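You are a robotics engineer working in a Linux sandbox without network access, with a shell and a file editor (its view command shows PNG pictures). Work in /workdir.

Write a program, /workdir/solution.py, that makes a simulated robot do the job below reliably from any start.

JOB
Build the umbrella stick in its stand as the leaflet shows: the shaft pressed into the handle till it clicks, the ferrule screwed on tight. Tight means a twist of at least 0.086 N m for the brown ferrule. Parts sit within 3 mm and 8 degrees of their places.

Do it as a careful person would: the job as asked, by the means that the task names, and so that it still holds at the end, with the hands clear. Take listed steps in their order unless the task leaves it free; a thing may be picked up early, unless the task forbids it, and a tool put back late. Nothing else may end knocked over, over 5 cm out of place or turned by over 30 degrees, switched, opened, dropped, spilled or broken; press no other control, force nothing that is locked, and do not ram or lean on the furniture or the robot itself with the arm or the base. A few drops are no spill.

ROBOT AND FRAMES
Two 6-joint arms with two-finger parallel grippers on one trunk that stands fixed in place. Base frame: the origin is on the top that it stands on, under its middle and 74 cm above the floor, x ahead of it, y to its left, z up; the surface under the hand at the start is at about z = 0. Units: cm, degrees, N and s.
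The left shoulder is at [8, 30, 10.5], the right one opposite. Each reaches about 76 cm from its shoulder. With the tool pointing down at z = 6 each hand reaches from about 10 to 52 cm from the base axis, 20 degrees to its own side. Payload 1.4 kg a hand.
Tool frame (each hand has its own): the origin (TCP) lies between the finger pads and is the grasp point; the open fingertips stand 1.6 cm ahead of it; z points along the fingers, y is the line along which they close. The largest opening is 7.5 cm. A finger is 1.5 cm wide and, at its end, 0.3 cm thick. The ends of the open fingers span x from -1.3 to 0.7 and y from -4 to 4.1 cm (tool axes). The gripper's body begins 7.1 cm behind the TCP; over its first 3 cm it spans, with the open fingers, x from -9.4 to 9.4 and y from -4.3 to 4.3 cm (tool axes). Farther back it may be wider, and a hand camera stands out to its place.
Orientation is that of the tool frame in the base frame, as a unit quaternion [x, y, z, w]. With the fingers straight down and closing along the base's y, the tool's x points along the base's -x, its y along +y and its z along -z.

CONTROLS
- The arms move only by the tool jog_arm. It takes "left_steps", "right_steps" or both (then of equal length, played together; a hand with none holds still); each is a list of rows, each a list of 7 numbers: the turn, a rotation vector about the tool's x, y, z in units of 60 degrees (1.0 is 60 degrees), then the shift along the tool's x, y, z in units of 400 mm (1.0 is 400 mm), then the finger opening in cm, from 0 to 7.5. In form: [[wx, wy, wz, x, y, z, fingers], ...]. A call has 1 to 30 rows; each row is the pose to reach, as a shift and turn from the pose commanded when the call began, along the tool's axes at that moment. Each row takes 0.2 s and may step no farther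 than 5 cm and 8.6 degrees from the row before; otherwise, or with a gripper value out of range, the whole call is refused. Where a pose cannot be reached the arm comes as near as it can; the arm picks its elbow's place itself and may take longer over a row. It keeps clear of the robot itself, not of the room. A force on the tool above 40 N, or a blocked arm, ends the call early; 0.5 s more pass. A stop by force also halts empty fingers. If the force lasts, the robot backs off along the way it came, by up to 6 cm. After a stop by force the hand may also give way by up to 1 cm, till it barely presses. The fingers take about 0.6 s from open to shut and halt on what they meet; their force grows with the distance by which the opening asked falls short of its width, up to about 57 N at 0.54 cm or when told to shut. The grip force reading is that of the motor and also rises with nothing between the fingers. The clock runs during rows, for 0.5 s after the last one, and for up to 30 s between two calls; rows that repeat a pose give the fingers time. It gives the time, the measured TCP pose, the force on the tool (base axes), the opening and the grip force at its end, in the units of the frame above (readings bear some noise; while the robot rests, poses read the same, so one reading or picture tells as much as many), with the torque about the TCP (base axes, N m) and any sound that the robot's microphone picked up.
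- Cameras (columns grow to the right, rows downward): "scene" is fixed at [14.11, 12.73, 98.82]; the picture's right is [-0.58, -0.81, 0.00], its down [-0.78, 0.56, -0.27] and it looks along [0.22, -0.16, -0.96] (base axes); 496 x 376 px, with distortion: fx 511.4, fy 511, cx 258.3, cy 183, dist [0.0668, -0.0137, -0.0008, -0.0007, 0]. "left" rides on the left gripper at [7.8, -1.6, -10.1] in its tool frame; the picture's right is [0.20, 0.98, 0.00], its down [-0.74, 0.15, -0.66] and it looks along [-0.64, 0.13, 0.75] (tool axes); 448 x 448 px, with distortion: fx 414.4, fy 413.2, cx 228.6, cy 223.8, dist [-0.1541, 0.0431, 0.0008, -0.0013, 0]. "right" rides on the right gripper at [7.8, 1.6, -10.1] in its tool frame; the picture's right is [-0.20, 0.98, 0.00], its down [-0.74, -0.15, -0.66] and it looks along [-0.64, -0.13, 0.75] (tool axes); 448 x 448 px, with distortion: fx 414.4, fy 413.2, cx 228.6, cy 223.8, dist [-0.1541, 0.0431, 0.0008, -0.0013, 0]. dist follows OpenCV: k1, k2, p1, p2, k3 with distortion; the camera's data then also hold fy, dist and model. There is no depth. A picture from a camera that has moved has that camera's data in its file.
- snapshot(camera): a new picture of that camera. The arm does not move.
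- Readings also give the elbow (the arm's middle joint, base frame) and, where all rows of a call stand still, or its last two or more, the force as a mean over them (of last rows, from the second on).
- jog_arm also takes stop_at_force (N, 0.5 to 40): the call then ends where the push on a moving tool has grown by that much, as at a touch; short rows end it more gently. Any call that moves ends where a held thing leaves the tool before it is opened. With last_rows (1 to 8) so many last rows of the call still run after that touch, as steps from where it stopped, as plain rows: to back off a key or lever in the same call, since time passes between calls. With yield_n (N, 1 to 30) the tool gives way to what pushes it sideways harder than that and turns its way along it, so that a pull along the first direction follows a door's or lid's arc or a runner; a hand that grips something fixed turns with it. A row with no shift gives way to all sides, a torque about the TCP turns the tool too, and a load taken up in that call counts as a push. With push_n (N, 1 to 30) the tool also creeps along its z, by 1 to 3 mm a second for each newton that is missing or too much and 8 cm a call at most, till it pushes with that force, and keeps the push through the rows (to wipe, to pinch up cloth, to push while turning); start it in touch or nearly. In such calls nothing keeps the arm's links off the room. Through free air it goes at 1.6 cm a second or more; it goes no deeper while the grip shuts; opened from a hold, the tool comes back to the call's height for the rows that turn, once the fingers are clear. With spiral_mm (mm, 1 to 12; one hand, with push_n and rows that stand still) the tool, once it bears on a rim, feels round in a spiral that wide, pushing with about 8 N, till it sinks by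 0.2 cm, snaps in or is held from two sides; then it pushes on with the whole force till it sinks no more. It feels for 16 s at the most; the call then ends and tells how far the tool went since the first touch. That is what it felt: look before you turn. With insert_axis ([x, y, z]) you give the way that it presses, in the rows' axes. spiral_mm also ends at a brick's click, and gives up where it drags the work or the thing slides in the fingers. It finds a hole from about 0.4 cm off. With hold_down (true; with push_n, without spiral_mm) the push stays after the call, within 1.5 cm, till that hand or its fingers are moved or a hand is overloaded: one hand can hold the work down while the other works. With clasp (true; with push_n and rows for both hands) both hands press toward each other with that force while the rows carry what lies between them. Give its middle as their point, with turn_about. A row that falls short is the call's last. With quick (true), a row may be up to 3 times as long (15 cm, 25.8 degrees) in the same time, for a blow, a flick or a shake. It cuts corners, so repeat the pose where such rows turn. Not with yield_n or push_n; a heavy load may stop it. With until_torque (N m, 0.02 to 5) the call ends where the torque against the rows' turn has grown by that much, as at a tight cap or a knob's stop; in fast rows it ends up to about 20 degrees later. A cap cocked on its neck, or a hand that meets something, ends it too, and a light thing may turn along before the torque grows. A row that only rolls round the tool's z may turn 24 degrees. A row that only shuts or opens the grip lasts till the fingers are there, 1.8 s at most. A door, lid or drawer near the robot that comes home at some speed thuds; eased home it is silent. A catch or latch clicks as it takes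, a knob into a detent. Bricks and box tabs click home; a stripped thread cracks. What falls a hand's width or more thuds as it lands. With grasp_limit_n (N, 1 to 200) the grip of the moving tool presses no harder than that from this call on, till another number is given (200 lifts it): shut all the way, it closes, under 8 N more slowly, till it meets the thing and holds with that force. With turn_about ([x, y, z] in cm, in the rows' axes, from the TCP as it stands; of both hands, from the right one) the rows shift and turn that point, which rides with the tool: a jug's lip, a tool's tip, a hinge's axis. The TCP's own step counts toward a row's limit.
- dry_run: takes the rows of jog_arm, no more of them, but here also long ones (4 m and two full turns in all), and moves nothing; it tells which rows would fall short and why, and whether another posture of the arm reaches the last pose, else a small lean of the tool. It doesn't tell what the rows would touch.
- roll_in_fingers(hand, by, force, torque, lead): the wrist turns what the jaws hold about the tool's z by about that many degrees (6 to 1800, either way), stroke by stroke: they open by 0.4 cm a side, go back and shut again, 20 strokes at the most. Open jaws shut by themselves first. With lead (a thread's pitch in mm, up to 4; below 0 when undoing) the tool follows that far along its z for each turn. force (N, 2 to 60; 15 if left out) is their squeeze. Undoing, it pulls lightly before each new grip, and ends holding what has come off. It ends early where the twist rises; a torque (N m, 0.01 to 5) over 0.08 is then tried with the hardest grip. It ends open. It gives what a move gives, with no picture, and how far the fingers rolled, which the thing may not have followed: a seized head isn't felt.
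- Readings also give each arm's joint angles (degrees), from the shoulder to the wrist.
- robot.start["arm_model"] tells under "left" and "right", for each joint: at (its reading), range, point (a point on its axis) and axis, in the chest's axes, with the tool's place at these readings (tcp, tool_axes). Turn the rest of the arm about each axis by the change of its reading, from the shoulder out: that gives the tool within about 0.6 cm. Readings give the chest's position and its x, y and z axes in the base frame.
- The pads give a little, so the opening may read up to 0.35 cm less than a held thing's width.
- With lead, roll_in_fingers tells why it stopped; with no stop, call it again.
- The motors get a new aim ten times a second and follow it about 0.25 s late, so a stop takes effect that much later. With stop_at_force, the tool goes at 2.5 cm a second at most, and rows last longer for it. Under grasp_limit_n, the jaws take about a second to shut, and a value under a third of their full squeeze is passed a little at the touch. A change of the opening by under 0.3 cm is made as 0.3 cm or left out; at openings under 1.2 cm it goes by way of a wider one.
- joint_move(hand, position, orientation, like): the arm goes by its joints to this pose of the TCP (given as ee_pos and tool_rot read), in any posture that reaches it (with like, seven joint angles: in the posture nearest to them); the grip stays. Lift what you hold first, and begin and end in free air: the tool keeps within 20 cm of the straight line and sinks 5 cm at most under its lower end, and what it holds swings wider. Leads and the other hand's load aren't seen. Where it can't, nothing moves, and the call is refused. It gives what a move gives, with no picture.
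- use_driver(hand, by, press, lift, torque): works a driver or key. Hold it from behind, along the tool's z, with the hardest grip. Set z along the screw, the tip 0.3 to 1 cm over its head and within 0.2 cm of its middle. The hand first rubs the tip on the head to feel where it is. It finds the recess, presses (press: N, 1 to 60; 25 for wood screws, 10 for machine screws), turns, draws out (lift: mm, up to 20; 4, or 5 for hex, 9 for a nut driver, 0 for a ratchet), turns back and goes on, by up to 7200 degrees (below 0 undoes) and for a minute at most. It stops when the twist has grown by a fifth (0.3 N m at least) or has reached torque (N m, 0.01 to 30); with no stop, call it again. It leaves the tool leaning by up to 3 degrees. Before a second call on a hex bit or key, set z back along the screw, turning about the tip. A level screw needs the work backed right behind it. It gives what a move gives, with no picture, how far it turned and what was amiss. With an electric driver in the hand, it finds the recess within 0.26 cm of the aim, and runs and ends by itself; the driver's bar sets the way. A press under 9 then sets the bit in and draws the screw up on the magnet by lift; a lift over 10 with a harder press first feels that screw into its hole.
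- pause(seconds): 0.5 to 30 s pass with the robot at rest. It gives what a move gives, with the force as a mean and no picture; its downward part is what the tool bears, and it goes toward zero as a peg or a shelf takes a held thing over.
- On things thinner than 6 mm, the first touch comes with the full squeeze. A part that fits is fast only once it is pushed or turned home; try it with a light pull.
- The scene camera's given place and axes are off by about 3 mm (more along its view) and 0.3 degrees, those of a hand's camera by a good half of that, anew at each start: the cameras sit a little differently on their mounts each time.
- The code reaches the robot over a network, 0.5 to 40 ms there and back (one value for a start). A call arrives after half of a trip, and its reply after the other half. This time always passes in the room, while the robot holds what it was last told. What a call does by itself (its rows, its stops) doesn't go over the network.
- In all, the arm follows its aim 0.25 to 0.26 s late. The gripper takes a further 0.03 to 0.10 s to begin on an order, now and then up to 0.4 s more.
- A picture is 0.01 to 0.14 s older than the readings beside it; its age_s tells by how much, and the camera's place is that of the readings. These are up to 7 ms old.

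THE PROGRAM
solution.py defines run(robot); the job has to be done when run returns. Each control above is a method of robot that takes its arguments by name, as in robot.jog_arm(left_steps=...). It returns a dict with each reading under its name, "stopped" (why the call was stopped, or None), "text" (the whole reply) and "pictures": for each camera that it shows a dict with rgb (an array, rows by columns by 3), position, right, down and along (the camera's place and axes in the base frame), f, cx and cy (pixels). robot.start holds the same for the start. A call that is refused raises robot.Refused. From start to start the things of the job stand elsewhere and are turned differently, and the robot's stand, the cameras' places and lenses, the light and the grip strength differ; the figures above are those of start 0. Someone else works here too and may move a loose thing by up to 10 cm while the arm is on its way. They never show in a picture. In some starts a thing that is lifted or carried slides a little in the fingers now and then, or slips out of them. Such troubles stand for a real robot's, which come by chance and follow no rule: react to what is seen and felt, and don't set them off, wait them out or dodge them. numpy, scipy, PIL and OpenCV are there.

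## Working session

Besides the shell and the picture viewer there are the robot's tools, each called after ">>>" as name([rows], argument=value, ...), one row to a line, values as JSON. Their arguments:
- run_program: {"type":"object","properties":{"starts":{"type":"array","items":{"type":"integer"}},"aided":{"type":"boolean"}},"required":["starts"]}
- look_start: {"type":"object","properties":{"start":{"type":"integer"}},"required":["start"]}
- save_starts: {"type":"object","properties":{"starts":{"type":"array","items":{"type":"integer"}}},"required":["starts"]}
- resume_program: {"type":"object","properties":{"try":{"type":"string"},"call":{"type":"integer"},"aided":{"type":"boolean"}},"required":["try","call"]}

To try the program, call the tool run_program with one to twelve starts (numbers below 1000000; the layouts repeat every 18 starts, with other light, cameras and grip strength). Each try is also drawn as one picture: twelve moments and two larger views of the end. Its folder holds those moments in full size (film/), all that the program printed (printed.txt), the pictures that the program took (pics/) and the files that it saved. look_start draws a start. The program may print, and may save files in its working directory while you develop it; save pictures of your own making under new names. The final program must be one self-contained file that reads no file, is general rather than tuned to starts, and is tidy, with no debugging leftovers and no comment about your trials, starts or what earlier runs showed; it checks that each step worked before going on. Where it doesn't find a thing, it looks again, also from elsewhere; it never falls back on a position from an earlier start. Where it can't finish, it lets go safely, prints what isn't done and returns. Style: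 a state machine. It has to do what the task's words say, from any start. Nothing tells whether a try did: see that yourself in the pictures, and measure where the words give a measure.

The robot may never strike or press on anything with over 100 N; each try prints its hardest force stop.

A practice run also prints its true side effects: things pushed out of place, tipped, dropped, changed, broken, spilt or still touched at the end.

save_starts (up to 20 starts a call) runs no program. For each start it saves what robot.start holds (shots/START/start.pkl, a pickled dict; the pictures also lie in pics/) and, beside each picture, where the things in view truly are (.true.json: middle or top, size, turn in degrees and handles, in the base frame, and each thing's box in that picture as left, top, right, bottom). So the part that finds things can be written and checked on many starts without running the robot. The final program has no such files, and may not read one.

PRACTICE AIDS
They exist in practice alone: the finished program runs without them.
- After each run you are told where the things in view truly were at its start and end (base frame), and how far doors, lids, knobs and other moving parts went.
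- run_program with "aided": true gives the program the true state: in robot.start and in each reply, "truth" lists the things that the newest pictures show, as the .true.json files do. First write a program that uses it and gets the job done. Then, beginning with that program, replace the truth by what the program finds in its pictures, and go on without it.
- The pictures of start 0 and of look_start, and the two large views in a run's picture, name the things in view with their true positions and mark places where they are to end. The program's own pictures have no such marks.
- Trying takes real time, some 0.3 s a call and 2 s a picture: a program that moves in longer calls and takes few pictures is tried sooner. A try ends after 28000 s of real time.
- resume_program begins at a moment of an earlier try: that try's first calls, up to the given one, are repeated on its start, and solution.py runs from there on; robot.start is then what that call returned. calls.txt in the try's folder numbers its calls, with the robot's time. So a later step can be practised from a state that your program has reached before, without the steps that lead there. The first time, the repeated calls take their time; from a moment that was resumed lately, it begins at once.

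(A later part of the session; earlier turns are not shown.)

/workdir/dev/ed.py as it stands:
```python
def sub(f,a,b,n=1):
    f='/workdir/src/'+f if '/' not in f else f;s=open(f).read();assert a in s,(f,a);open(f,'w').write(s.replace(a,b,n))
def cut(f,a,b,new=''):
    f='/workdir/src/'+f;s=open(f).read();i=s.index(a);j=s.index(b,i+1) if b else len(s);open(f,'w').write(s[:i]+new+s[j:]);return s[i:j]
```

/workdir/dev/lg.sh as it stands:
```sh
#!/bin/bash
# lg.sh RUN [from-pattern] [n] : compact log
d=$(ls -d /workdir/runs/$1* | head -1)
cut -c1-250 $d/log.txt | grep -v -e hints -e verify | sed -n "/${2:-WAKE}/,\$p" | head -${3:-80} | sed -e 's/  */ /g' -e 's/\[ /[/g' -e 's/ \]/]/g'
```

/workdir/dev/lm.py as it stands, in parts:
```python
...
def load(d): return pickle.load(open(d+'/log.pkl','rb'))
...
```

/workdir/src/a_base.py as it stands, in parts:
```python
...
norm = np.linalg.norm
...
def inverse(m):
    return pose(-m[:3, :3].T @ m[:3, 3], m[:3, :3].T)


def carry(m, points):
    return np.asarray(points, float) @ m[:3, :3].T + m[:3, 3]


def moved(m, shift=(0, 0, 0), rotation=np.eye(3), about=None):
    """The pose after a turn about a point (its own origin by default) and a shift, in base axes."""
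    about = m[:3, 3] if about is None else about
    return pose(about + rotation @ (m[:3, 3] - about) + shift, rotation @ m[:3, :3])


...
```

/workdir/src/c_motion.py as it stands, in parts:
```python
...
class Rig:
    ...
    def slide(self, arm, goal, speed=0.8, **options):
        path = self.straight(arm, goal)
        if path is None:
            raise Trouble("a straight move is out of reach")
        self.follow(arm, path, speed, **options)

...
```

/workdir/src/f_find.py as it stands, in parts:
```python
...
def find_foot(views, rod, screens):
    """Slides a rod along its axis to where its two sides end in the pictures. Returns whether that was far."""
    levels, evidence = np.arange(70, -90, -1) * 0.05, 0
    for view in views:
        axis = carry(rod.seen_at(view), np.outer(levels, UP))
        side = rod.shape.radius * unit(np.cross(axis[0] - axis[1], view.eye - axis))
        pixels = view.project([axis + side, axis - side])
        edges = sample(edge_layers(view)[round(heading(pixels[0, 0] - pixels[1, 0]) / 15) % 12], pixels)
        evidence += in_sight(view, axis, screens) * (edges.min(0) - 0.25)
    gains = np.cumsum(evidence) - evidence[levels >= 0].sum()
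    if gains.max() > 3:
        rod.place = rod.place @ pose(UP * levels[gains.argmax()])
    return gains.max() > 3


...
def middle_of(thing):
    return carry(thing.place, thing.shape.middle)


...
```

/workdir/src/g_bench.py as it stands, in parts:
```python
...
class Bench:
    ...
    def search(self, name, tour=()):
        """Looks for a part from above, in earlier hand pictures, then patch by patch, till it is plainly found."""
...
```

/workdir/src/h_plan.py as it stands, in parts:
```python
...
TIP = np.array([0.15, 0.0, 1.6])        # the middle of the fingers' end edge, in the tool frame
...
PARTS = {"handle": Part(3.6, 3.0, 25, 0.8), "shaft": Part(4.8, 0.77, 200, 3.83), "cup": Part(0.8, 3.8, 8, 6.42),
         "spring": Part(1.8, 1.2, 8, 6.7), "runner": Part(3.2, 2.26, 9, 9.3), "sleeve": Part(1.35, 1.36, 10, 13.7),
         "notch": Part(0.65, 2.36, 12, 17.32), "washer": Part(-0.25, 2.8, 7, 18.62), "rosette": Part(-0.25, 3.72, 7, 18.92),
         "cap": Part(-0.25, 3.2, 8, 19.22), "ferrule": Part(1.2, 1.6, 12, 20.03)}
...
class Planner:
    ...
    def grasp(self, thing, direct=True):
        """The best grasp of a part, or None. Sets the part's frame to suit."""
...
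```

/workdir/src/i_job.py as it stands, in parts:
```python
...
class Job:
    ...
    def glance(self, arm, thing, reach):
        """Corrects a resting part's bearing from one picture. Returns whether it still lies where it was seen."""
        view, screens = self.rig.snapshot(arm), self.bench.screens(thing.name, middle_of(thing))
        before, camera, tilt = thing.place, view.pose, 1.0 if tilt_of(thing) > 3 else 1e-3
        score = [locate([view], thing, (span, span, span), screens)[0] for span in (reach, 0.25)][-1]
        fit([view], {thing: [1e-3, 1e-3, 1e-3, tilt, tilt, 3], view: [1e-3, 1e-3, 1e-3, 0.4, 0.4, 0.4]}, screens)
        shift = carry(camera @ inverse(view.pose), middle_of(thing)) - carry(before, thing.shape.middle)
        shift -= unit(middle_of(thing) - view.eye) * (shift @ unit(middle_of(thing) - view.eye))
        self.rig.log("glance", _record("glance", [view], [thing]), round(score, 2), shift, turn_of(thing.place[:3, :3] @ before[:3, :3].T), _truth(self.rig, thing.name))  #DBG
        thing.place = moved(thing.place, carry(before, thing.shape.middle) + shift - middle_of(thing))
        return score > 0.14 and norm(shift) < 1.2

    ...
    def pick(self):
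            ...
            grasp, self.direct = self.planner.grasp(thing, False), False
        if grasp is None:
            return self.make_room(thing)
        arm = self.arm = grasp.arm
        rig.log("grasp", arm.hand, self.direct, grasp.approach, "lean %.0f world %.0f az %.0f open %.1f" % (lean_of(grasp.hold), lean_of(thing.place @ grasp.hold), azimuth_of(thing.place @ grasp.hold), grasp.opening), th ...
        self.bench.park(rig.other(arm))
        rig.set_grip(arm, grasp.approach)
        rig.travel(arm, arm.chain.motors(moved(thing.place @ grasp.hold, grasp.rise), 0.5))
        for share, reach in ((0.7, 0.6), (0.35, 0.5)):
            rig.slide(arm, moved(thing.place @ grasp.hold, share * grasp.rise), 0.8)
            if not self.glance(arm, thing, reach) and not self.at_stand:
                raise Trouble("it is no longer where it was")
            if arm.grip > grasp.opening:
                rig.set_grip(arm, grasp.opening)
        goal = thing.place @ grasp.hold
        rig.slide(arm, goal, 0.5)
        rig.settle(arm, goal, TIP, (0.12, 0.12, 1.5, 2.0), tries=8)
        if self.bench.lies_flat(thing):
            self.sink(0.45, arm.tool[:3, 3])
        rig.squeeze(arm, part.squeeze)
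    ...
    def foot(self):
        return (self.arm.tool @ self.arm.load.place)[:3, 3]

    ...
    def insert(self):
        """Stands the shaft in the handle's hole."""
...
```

```bash
cd /workdir && cat > /tmp/ft.py <<'E'
import pickle,numpy as np,cv2
R=pickle.load(open('/tmp/foot.pkl','rb'));L=np.arange(70,-90,-1)*.05
def ev_min(e,s,sh,t=.25): return s*(e.min(0)-t)
def ev_mean(e,s,sh,t=.35): return s*(e.mean(0)-t)
def ev_geo(e,s,sh,t=.3): return s*(np.sqrt((e[0]+.05)*(e[1]+.05))-.05-t)
def con(sh):
    w=np.array([.1,.12,.3]);m=sh[1:4]
    d=[np.max(np.sum(((m-sh[k])/w)**2,-1),0) for k in (0,4)];c=np.minimum(*d);return c/(c+1)
def ev_col(e,s,sh,t=.35): return s*(con(sh)-t)
def ev_mix(e,s,sh,t=.35): return s*((con(sh)+e.mean(0))/2-t)
def ev_mix2(e,s,sh,t=.3): return s*((con(sh)+e.min(0))/2-t)
for f,ts in((ev_min,(.1,.15,.25)),(ev_mean,(.25,.3,.35,.4)),(ev_geo,(.2,.25,.3)),(ev_col,(.25,.35,.45)),(ev_mix,(.3,.35,.4)),(ev_mix2,(.2,.25,.3))):
  for t in ts:
    up=[];dn=[];miss=0;n=0;first={}
    for run,i,dz,P in R:
        ev=sum(f(*p,t) for p in P);c=np.cumsum(ev);g=c-c[70];z=L[g.argmax()]
        if g.max()>3 and z>.4: up.append((run[-3:],i,round(z,1),round(g.max())))
        if g.max()>3 and z<-.4: dn.append((run[-3:],i,round(z,1),round(g.max())))
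        if run not in first:
            first[run]=1
            for off in(20,40):
                g=c-c[70-off];g[:70-off]=0;n+=1;miss+=not(g.max()>3 and abs(L[g.argmax()])<.35)
    print(f.__name__,t,'miss',miss,n,'up',len(up),up[:3],'down',len(dn),dn[:3])
E
python /tmp/ft.py | sed 's/np.float64//g' | cut -c1-220
```

```text
ev_min 0.1 miss 68 106 up 0 [] down 30 [('t85', 15, (-1.8), 7), ('t95', 11, (-4.1), 11), ('t95', 12, (-2.8), 5)]
ev_min 0.15 miss 46 106 up 1 [('335', 11, (3.2), 4)] down 11 [('t85', 15, (-1.8), 5), ('t95', 11, (-4.1), 6), ('306', 10, (-1.8), 5)]
ev_min 0.25 miss 4 106 up 1 [('335', 11, (3.3), 17)] down 0 []
ev_mean 0.25 miss 56 106 up 0 [] down 18 [('t85', 15, (-1.8), 5), ('t95', 11, (-4.1), 7), ('t95', 12, (-2.4), 3)]
ev_mean 0.3 miss 32 106 up 0 [] down 4 [('t95', 11, (-3.7), 4), ('331', 15, (-3.1), 7), ('332', 12, (-2.4), 5)]
ev_mean 0.35 miss 12 106 up 1 [('335', 11, (0.6), 3)] down 0 []
ev_mean 0.4 miss 6 106 up 1 [('335', 11, (0.6), 4)] down 0 []
ev_geo 0.2 miss 58 106 up 0 [] down 23 [('t85', 15, (-1.8), 6), ('t95', 11, (-4.1), 9), ('t95', 12, (-2.8), 4)]
ev_geo 0.25 miss 36 106 up 0 [] down 6 [('t95', 11, (-4.1), 4), ('306', 10, (-1.8), 4), ('t95', 11, (-3.7), 5)]
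ev_geo 0.3 miss 12 106 up 1 [('335', 11, (3.2), 5)] down 0 []
ev_col 0.25 miss 92 106 up 0 [] down 147 [('120', 12, (-2.8), 11), ('120', 13, (-0.4), 9), ('120', 14, (-0.6), 10)]
ev_col 0.35 miss 78 106 up 0 [] down 132 [('120', 12, (-2.8), 4), ('120', 13, (-0.4), 7), ('120', 14, (-0.6), 8)]
ev_col 0.45 miss 64 106 up 0 [] down 95 [('120', 13, (-0.4), 6), ('120', 14, (-0.6), 5), ('140', 14, (-0.8), 6)]
ev_mix 0.3 miss 72 106 up 0 [] down 89 [('120', 13, (-0.4), 4), ('120', 14, (-0.6), 4), ('140', 14, (-0.8), 4)]
ev_mix 0.35 miss 54 106 up 0 [] down 45 [('221', 13, (-0.4), 3), ('228', 14, (-0.6), 4), ('t66', 14, (-0.6), 4)]
ev_mix 0.4 miss 30 106 up 0 [] down 18 [('t95', 11, (-4.1), 5), ('t95', 12, (-2.5), 4), ('t95', 13, (-0.4), 3)]
ev_mix2 0.2 miss 80 106 up 0 [] down 115 [('120', 13, (-0.4), 5), ('120', 14, (-0.6), 6), ('140', 14, (-0.8), 5)]
ev_mix2 0.25 miss 70 106 up 0 [] down 83 [('120', 13, (-0.4), 4), ('120', 14, (-0.6), 4), ('140', 14, (-0.8), 4)]
ev_mix2 0.3 miss 52 106 up 0 [] down 41 [('120', 14, (-0.6), 3), ('221', 13, (-0.4), 3), ('221', 14, (-0.4), 3)]
```

```bash
cd /workdir && cat >> /tmp/ft.py <<'E'
print('asym')
for t in (.25,.3):
    bad=[];miss=collections=0;m2=0;n=0;first={}
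    for run,i,dz,P in R:
        for off in (0,20,40,-20,-40):
            if off and run in first and first[run]!=i: continue
            first.setdefault(run,i)
            z0=L[70-off];ev=sum(s*(np.where(L>z0,e.max(0),e.min(0))-t) for e,s,sh in P);c=np.cumsum(ev);g=c-c[70-off];z=L[g.argmax()] if g.max()>3 else z0
            if off==0 and abs(z)>.4: bad.append((run,i,z))
            if off>0: miss+=abs(z)>.35;n+=1
            if off<0: m2+=abs(z)>.35
    print(t,bad,miss,m2,n)
E
python /tmp/ft.py | tail -3
```

```text
asym
0.25 [] 4 88 106
0.3 [] 4 74 106
```

```bash
cd /workdir && sed -i 's/e.max(0),e.min(0))/e.mean(0),e.min(0))/' /tmp/ft.py && python /tmp/ft.py | tail -2; sed -n 1,60p src/h_plan.py
```

```text
0.25 [] 4 62 106
0.3 [] 4 39 106


# ------------------------------------------------------------------------------ planning grasps

TIP = np.array([0.15, 0.0, 1.6])        # the middle of the fingers' end edge, in the tool frame
SOCKET_RIM, HANDLE_TOP, SHAFT_STEP, SHAFT_TIP = 3.25, 6.4, 17.3, 21.33      # heights in the stand

# In the leaflet's order: height of the fingertips on the part, its width there, the squeeze (N), the height of its seat.
Part = collections.namedtuple("Part", "grip width squeeze seat")
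PARTS = {"handle": Part(3.6, 3.0, 25, 0.8), "shaft": Part(4.8, 0.77, 200, 3.83), "cup": Part(0.8, 3.8, 8, 6.42),
         "spring": Part(1.8, 1.2, 8, 6.7), "runner": Part(3.2, 2.26, 9, 9.3), "sleeve": Part(1.35, 1.36, 10, 13.7),
         "notch": Part(0.65, 2.36, 12, 17.32), "washer": Part(-0.25, 2.8, 7, 18.62), "rosette": Part(-0.25, 3.72, 7, 18.92),
         "cap": Part(-0.25, 3.2, 8, 19.22), "ferrule": Part(1.2, 1.6, 12, 20.03)}
LIFT = collections.defaultdict(lambda: 5.0, shaft=9.0)       # how far a part is lifted before it is carried off
HOVER = collections.defaultdict(lambda: 2.2, shaft=4.5)      # how high it arrives over what it goes into or onto
MOUTHS = collections.defaultdict(lambda: SHAFT_TIP, handle=SOCKET_RIM, shaft=HANDLE_TOP)
REVERSIBLE = ("spring", "sleeve", "washer", "rosette")
Grasp = collections.namedtuple("Grasp", "arm hold opening rise approach")


def hold_on(name, azimuth, lean, depth=0.0, flat=False):
    """A tool pose in a part's own frame. A disc that lies flat is taken with the fingertips' lower corners."""
    rotation = leaning(azimuth, lean)
    beyond, height = 0.7 if name == "shaft" else 0.25, PARTS[name].grip
    if flat:
        beyond, height = 0.55 * np.cos(rad(lean)) - 0.12, 0.55 * np.sin(rad(lean)) + 0.1
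    return pose(spin(2, azimuth) @ (beyond, 0, height) - rotation @ (TIP - depth * UP), rotation)


def release_pose(held, place):
    """The tool pose that sets a held part at a place, or a little higher if the fingertips would meet the table."""
    tool = place @ inverse(held.place)
    return moved(tool, UP * max(0.0, 0.45 - carry(tool, [TIP - (0.6, 0, 0), TIP + (0.6, 0, 0)])[:, 2].min()))


def lean_of(tool):
    """The fingers' lean from straight down, below zero when the camera's side is up."""
    return deg(np.arctan2(-tool[2, 0], -tool[2, 2]))


def azimuth_of(tool):
    return heading(np.cross(tool[:3, 1], UP))


def backward(tool):
    """The shift that draws open fingers away from round the stick."""
    return -5 * unit(np.cross(tool[:3, 1], UP)) + 0.5 * UP


def squared_up(thing):
    """Turns a part's frame within its symmetry, so that its y axis is as level as can be and it points upward."""
    place = thing.place
    if thing.name in REVERSIBLE and place[2, 2] < -0.3:
        place = place @ pose(2 * thing.shape.middle, spin(0, 180))
    yaw = heading(place[2, :2]) if place[2, 2] < 0.995 else 0.0
    return place @ pose(rotation=spin(2, 90 * round(yaw / 90) if thing.name == "handle" else yaw))


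class Planner:
    """Chooses how to take a part so that it can be brought to its place."""
```

```bash
cd /workdir && python - <<'E'
import sys;sys.path.insert(0,'dev')
from ed import sub
sub('f_find.py','''    """Slides a rod along its axis to where its two sides end in the pictures. Returns whether that was far."""
    levels, evidence = np.arange(70, -90, -1) * 0.05, 0
''','''    """Slides a held rod, which can only have sunk, to where its sides end in the pictures. Returns whether that was far."""
    sunk = carry(inverse(rod.place), TIP)[2] - PARTS[rod.name].grip
    levels, evidence = np.arange(int(20 * max(sunk + 0.5, 0)), -90, -1) * 0.05, 0
''')
sub('f_find.py','(edges.min(0) - 0.25)','(np.where(levels > 0, edges.mean(0), edges.min(0)) - 0.25)')
E
grep -h "twists" runs/029*/log.txt | cut -c1-150; grep -h "stroke" runs/029_start329/log.txt | cut -c1-170 | tail -22; bash dev/lg.sh 029_start331 "== PICK cup" 22 | cut -c1-200
```

```text
[753 1278s] twists [ 0.    0.02 -0.01  0.02  0.15  0.1   0.1   0.11]
[806 1272s] twists [ 0.   -0.01 -0.02  0.03  0.18]
[797 1322s] twists [ 0.   -0.   -0.01  0.03  0.15  0.15]
[734 1192s] twists [ 0.    0.01 -0.    0.01  0.14  0.11  0.1 ]
[838 1310s] twists [ 0.   -0.02  0.    0.01  0.15  0.16]
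[736 1213s] twists [0.   0.   0.   0.01 0.12 0.07 0.14 0.19]
[775 1262s] twists [0.   0.   0.   0.01 0.14 0.14]
[772 1242s] twists [ 0.   -0.    0.    0.    0.13  0.15]
[736 1181s] twists [ 0.   -0.   -0.01  0.01  0.14  0.12  0.13]
[766 1237s] twists [ 0.   -0.   -0.01  0.01  0.12  0.15]
[771 1264s] twists [ 0.    0.   -0.01  0.04  0.16  0.13]
[613 976s] stroke 8 [0.11] 0.106 10.1 <35.2 4.4 22.3 t1 y-69> <35.1 4.5 12.6 t1 y-119>
[618 990s] stroke 8 [0.1] 0.099 9.9 <35.3 4.4 22.3 t1 y-159> <35.1 4.5 12.6 t1 y-119>
[623 1004s] stroke 8 [0.12] 0.117 10.7 <35.2 4.4 22.2 t1 y112> <35.1 4.4 12.6 t1 y-119>
[628 1018s] stroke 8 [0.08] 0.085 10.1 <35.2 4.4 22.2 t1 y21> <35.1 4.4 12.6 t1 y-119>
[633 1031s] stroke 8 [0.13] 0.134 6.7 <35.1 4.4 22.2 t0 y-68> <35.1 4.5 12.6 t0 y-120>
[638 1045s] stroke 8 [0.09] 0.093 9.3 <35.2 4.4 22.2 t1 y-158> <35.1 4.5 12.6 t1 y-119>
[643 1059s] stroke 8 [0.12] 0.118 10.4 <35.2 4.4 22.1 t1 y111> <35.1 4.5 12.6 t1 y-120>
[648 1072s] stroke 8 [0.11] 0.11 10.5 <35.1 4.5 22.1 t0 y21> <35.1 4.5 12.6 t0 y-120>
[653 1086s] stroke 8 [0.09] 0.091 10.0 <35.2 4.4 22.1 t1 y-69> <35.1 4.4 12.6 t1 y-120>
[662 1103s] stroke 8 [0.08 0.08 0.05 0.1 ] 0.08 6.3 <35.3 4.5 22.1 t1 y-159> <35.1 4.5 12.6 t1 y-119>
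[671 1120s] stroke 8 [0.07 0.04 0.07 0.14] 0.079 9.7 <35.1 4.4 22.0 t0 y111> <35.1 4.4 12.6 t0 y-119>
[680 1138s] stroke 8 [0.11 0.12 0.06 0.12] 0.101 5.9 <35.1 4.5 22.0 t0 y21> <35.1 4.5 12.6 t0 y-120>
[689 1155s] stroke 8 [0.07 0.1  0.11 0.1 ] 0.094 9.5 <35.2 4.4 22.0 t1 y-69> <35.1 4.5 12.6 t1 y-120>
[698 1173s] stroke 36 [0.12 0.12 0.09 0.1 ] 0.109 30.1 <35.3 4.4 22.0 t1 y-159> <35.2 4.5 12.6 t1 y-119>
[707 1190s] stroke 36 [0.06 0.08 0.06 0.11] 0.079 29.9 <35.2 4.4 21.9 t1 y112> <35.1 4.5 12.6 t1 y-119>
[716 1207s] stroke 36 [0.06 0.1  0.13 0.15] 0.111 30.6 <35.1 4.6 21.9 t0 y23> <35.1 4.5 12.6 t0 y-121>
[725 1225s] stroke 36 [0.21 0.28 0.22 0.24] 0.235 29.5 <34.8 4.5 21.9 t0 y-10> <34.9 4.5 12.6 t0 y-122>
[734 1242s] stroke 36 [0.2  0.22 0.13 0.2 ] 0.187 30.7 <34.7 4.5 21.9 t1 y-14> <34.9 4.5 12.6 t1 y-122>
[743 1259s] stroke 36 [0.19 0.22 0.15 0.2 ] 0.189 29.8 <34.8 4.5 21.9 t1 y-18> <34.9 4.5 12.6 t1 y-122>
[752 1277s] stroke 41 [0.14 0.21 0.25 0.22] 0.203 35.1 <34.7 4.4 21.9 t1 y-22> <34.8 4.5 12.6 t1 y-122>
[207 408s] == PICK cup
[207 408s] grasp right True 7.5 lean 38 world 38 az 60 open 5.5 [22.71 -8.7 0.98]
[212 419s] glance 21 0.18 [0.58 -0.9 -0.49] [-0. 0. -0.14] <23.3 -11.1 1.8 t0 y-157>
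[215 422s] glance 22 0.45 [0.77 -0.56 0.15] [0. -0. -0.17] <23.3 -11.1 1.8 t0 y-157>
[224 433s] settle 8 3.6
[226 435s] gripped 2.62 0.1
[226 435s] TROUBLE the fingers did not close on it 
[226 435s] == RECOVER cup
[228 441s] == FIND cup
[230 445s] fixture board 1 0.9 [26.86 -12.14 0.] 9 1
[230 445s] fixture board 2 0.88 [34.35 20.67 0.] 162 1
[234 455s] == PICK cup
[234 455s] grasp left True 7.5 lean 38 world 38 az -85 open 5.5 [22.67 -13.34 1.44]
[240 469s] glance 23 0.76 [0.19 0.32 -0.4] [-0. -0. -0.84] <23.0 -12.5 1.8 t0 y158>
[243 473s] glance 24 0.44 [0.04 0.03 -0.04] [0. -0. 0.28] <23.0 -12.5 1.8 t0 y158>
[253 485s] gripped 3.76 8.3
[255 489s] lifted 25 3.76 0.52 <23.1 -12.5 6.1 t1 y158>
[255 489s] == THREAD cup
[259 497s] measure 26 [0.55 0.66 0.68] held [-0.23 0.05 0.42] -0.6 target [0.15 0.33 -0.41] [-0.1 0.4] rel [0.19 -0.75 23.75] tilt 0.5 <35.1 3.7 24.6 t1 y-159>
[262 501s] measure 27 [0.83 0.76 0.72] held [-0.02 0.01 0.03] -0.3 target [-0.02 -0.03 0.12] [-0. 0.6] rel [0.05 -0.09 21.4] tilt 0.5 <35.0 4.4 22.4 t1 y-159>
[262 501s] settle 0 1.3
[268 505s] measure 28 [0.81 0.74 0.71] held [-0.02 0. 0.03] -0.1 target [0.01 -0.1 0.03] [-0.2 0.5] rel [-0.12 0.15 21.6] tilt 0.4 <34.8 4.6 22.5 t1 y-159>
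```

```bash
cd /workdir && cat > dev/glance2.py <<'E'
import glob,re,os,numpy as np
R=[]
for d in sorted(glob.glob('/workdir/runs/02[2-9]*')):
    f=d+'/log.txt'
    if not os.path.exists(f): continue
    G=[];name=None
    for l in open(f):
        if '== ' in l: 
            G=[];name=l.split()[-1]
        m=re.search(r'glance (\d+) (\S+) \[(.*?)\]',l)
        if m: G.append((float(m[2]),np.array(m[3].split(),float)))
        if 'gripped' in l and len(G)==2: R.append((np.linalg.norm(G[0][1]+G[1][1]),np.linalg.norm(G[0][1]),np.linalg.norm(G[1][1]),G[0][0],G[1][0],os.path.basename(d),name,l.split()[-2]))
R.sort(reverse=True);print(len(R),np.percentile([r[0] for r in R],[50,90,99]))
for r in R[:14]: print(*np.round(r[:5],2),*r[5:])
E
python dev/glance2.py
```

```text
573 [0.12806248 0.34345234 0.81478001]
2.02 1.18 0.96 0.18 0.45 029_start331 cup 2.62
1.13 0.38 0.77 0.51 0.5 029_start329 shaft 0.68
0.93 0.95 0.04 0.89 0.86 028_start323 sleeve 1.28
0.88 0.26 0.73 0.46 0.35 027_start311 shaft 0.66
0.87 0.87 0.02 0.71 0.74 022_start79 spring 1.19
0.84 0.76 0.08 0.83 0.75 029_start329 rosette 3.67
0.81 0.88 0.08 0.35 0.37 026_start305 spring 0.0
0.79 0.76 0.04 0.52 0.45 026_start307 shaft 0.67
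0.71 0.27 0.56 0.42 0.41 029_start331 shaft 0.66
0.66 0.71 0.12 0.72 0.66 022_start228 spring 1.19
0.64 0.61 0.05 0.68 0.65 026_start300 spring 1.15
0.61 0.55 0.06 0.76 0.44 029_start331 cup 3.76
0.58 0.53 0.15 0.72 0.61 029_start331 handle 3.12
0.58 0.28 0.63 0.57 0.4 026_start304 shaft 0.68
```

```bash
cd /workdir && python - <<'E'
import sys;sys.path.insert(0,'dev')
from ed import sub
sub('i_job.py','''from one picture. Returns whether it still lies where it was seen."""''','''from one picture. Returns whether the picture shows it."""''')
sub('i_job.py','return score > 0.14 and norm(shift) < 1.2','return score > 0.14')
sub('i_job.py','''        for share, reach in ((0.7, 0.6), (0.35, 0.5)):
            rig.slide(arm, moved(thing.place @ grasp.hold, share * grasp.rise), 0.8)
            if not self.glance(arm, thing, reach) and not self.at_stand:
''','''        expected = middle_of(thing)
        for share, reach in ((0.7, 0.6), (0.35, 0.5)):
            rig.slide(arm, moved(thing.place @ grasp.hold, share * grasp.rise), 0.8)
            if not (self.glance(arm, thing, reach) and norm(middle_of(thing) - expected) < 1.3 or self.at_stand):
''')
E
python dev/build.py && cp -r src /tmp/src_bak_030
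```

```text
(no output)
```

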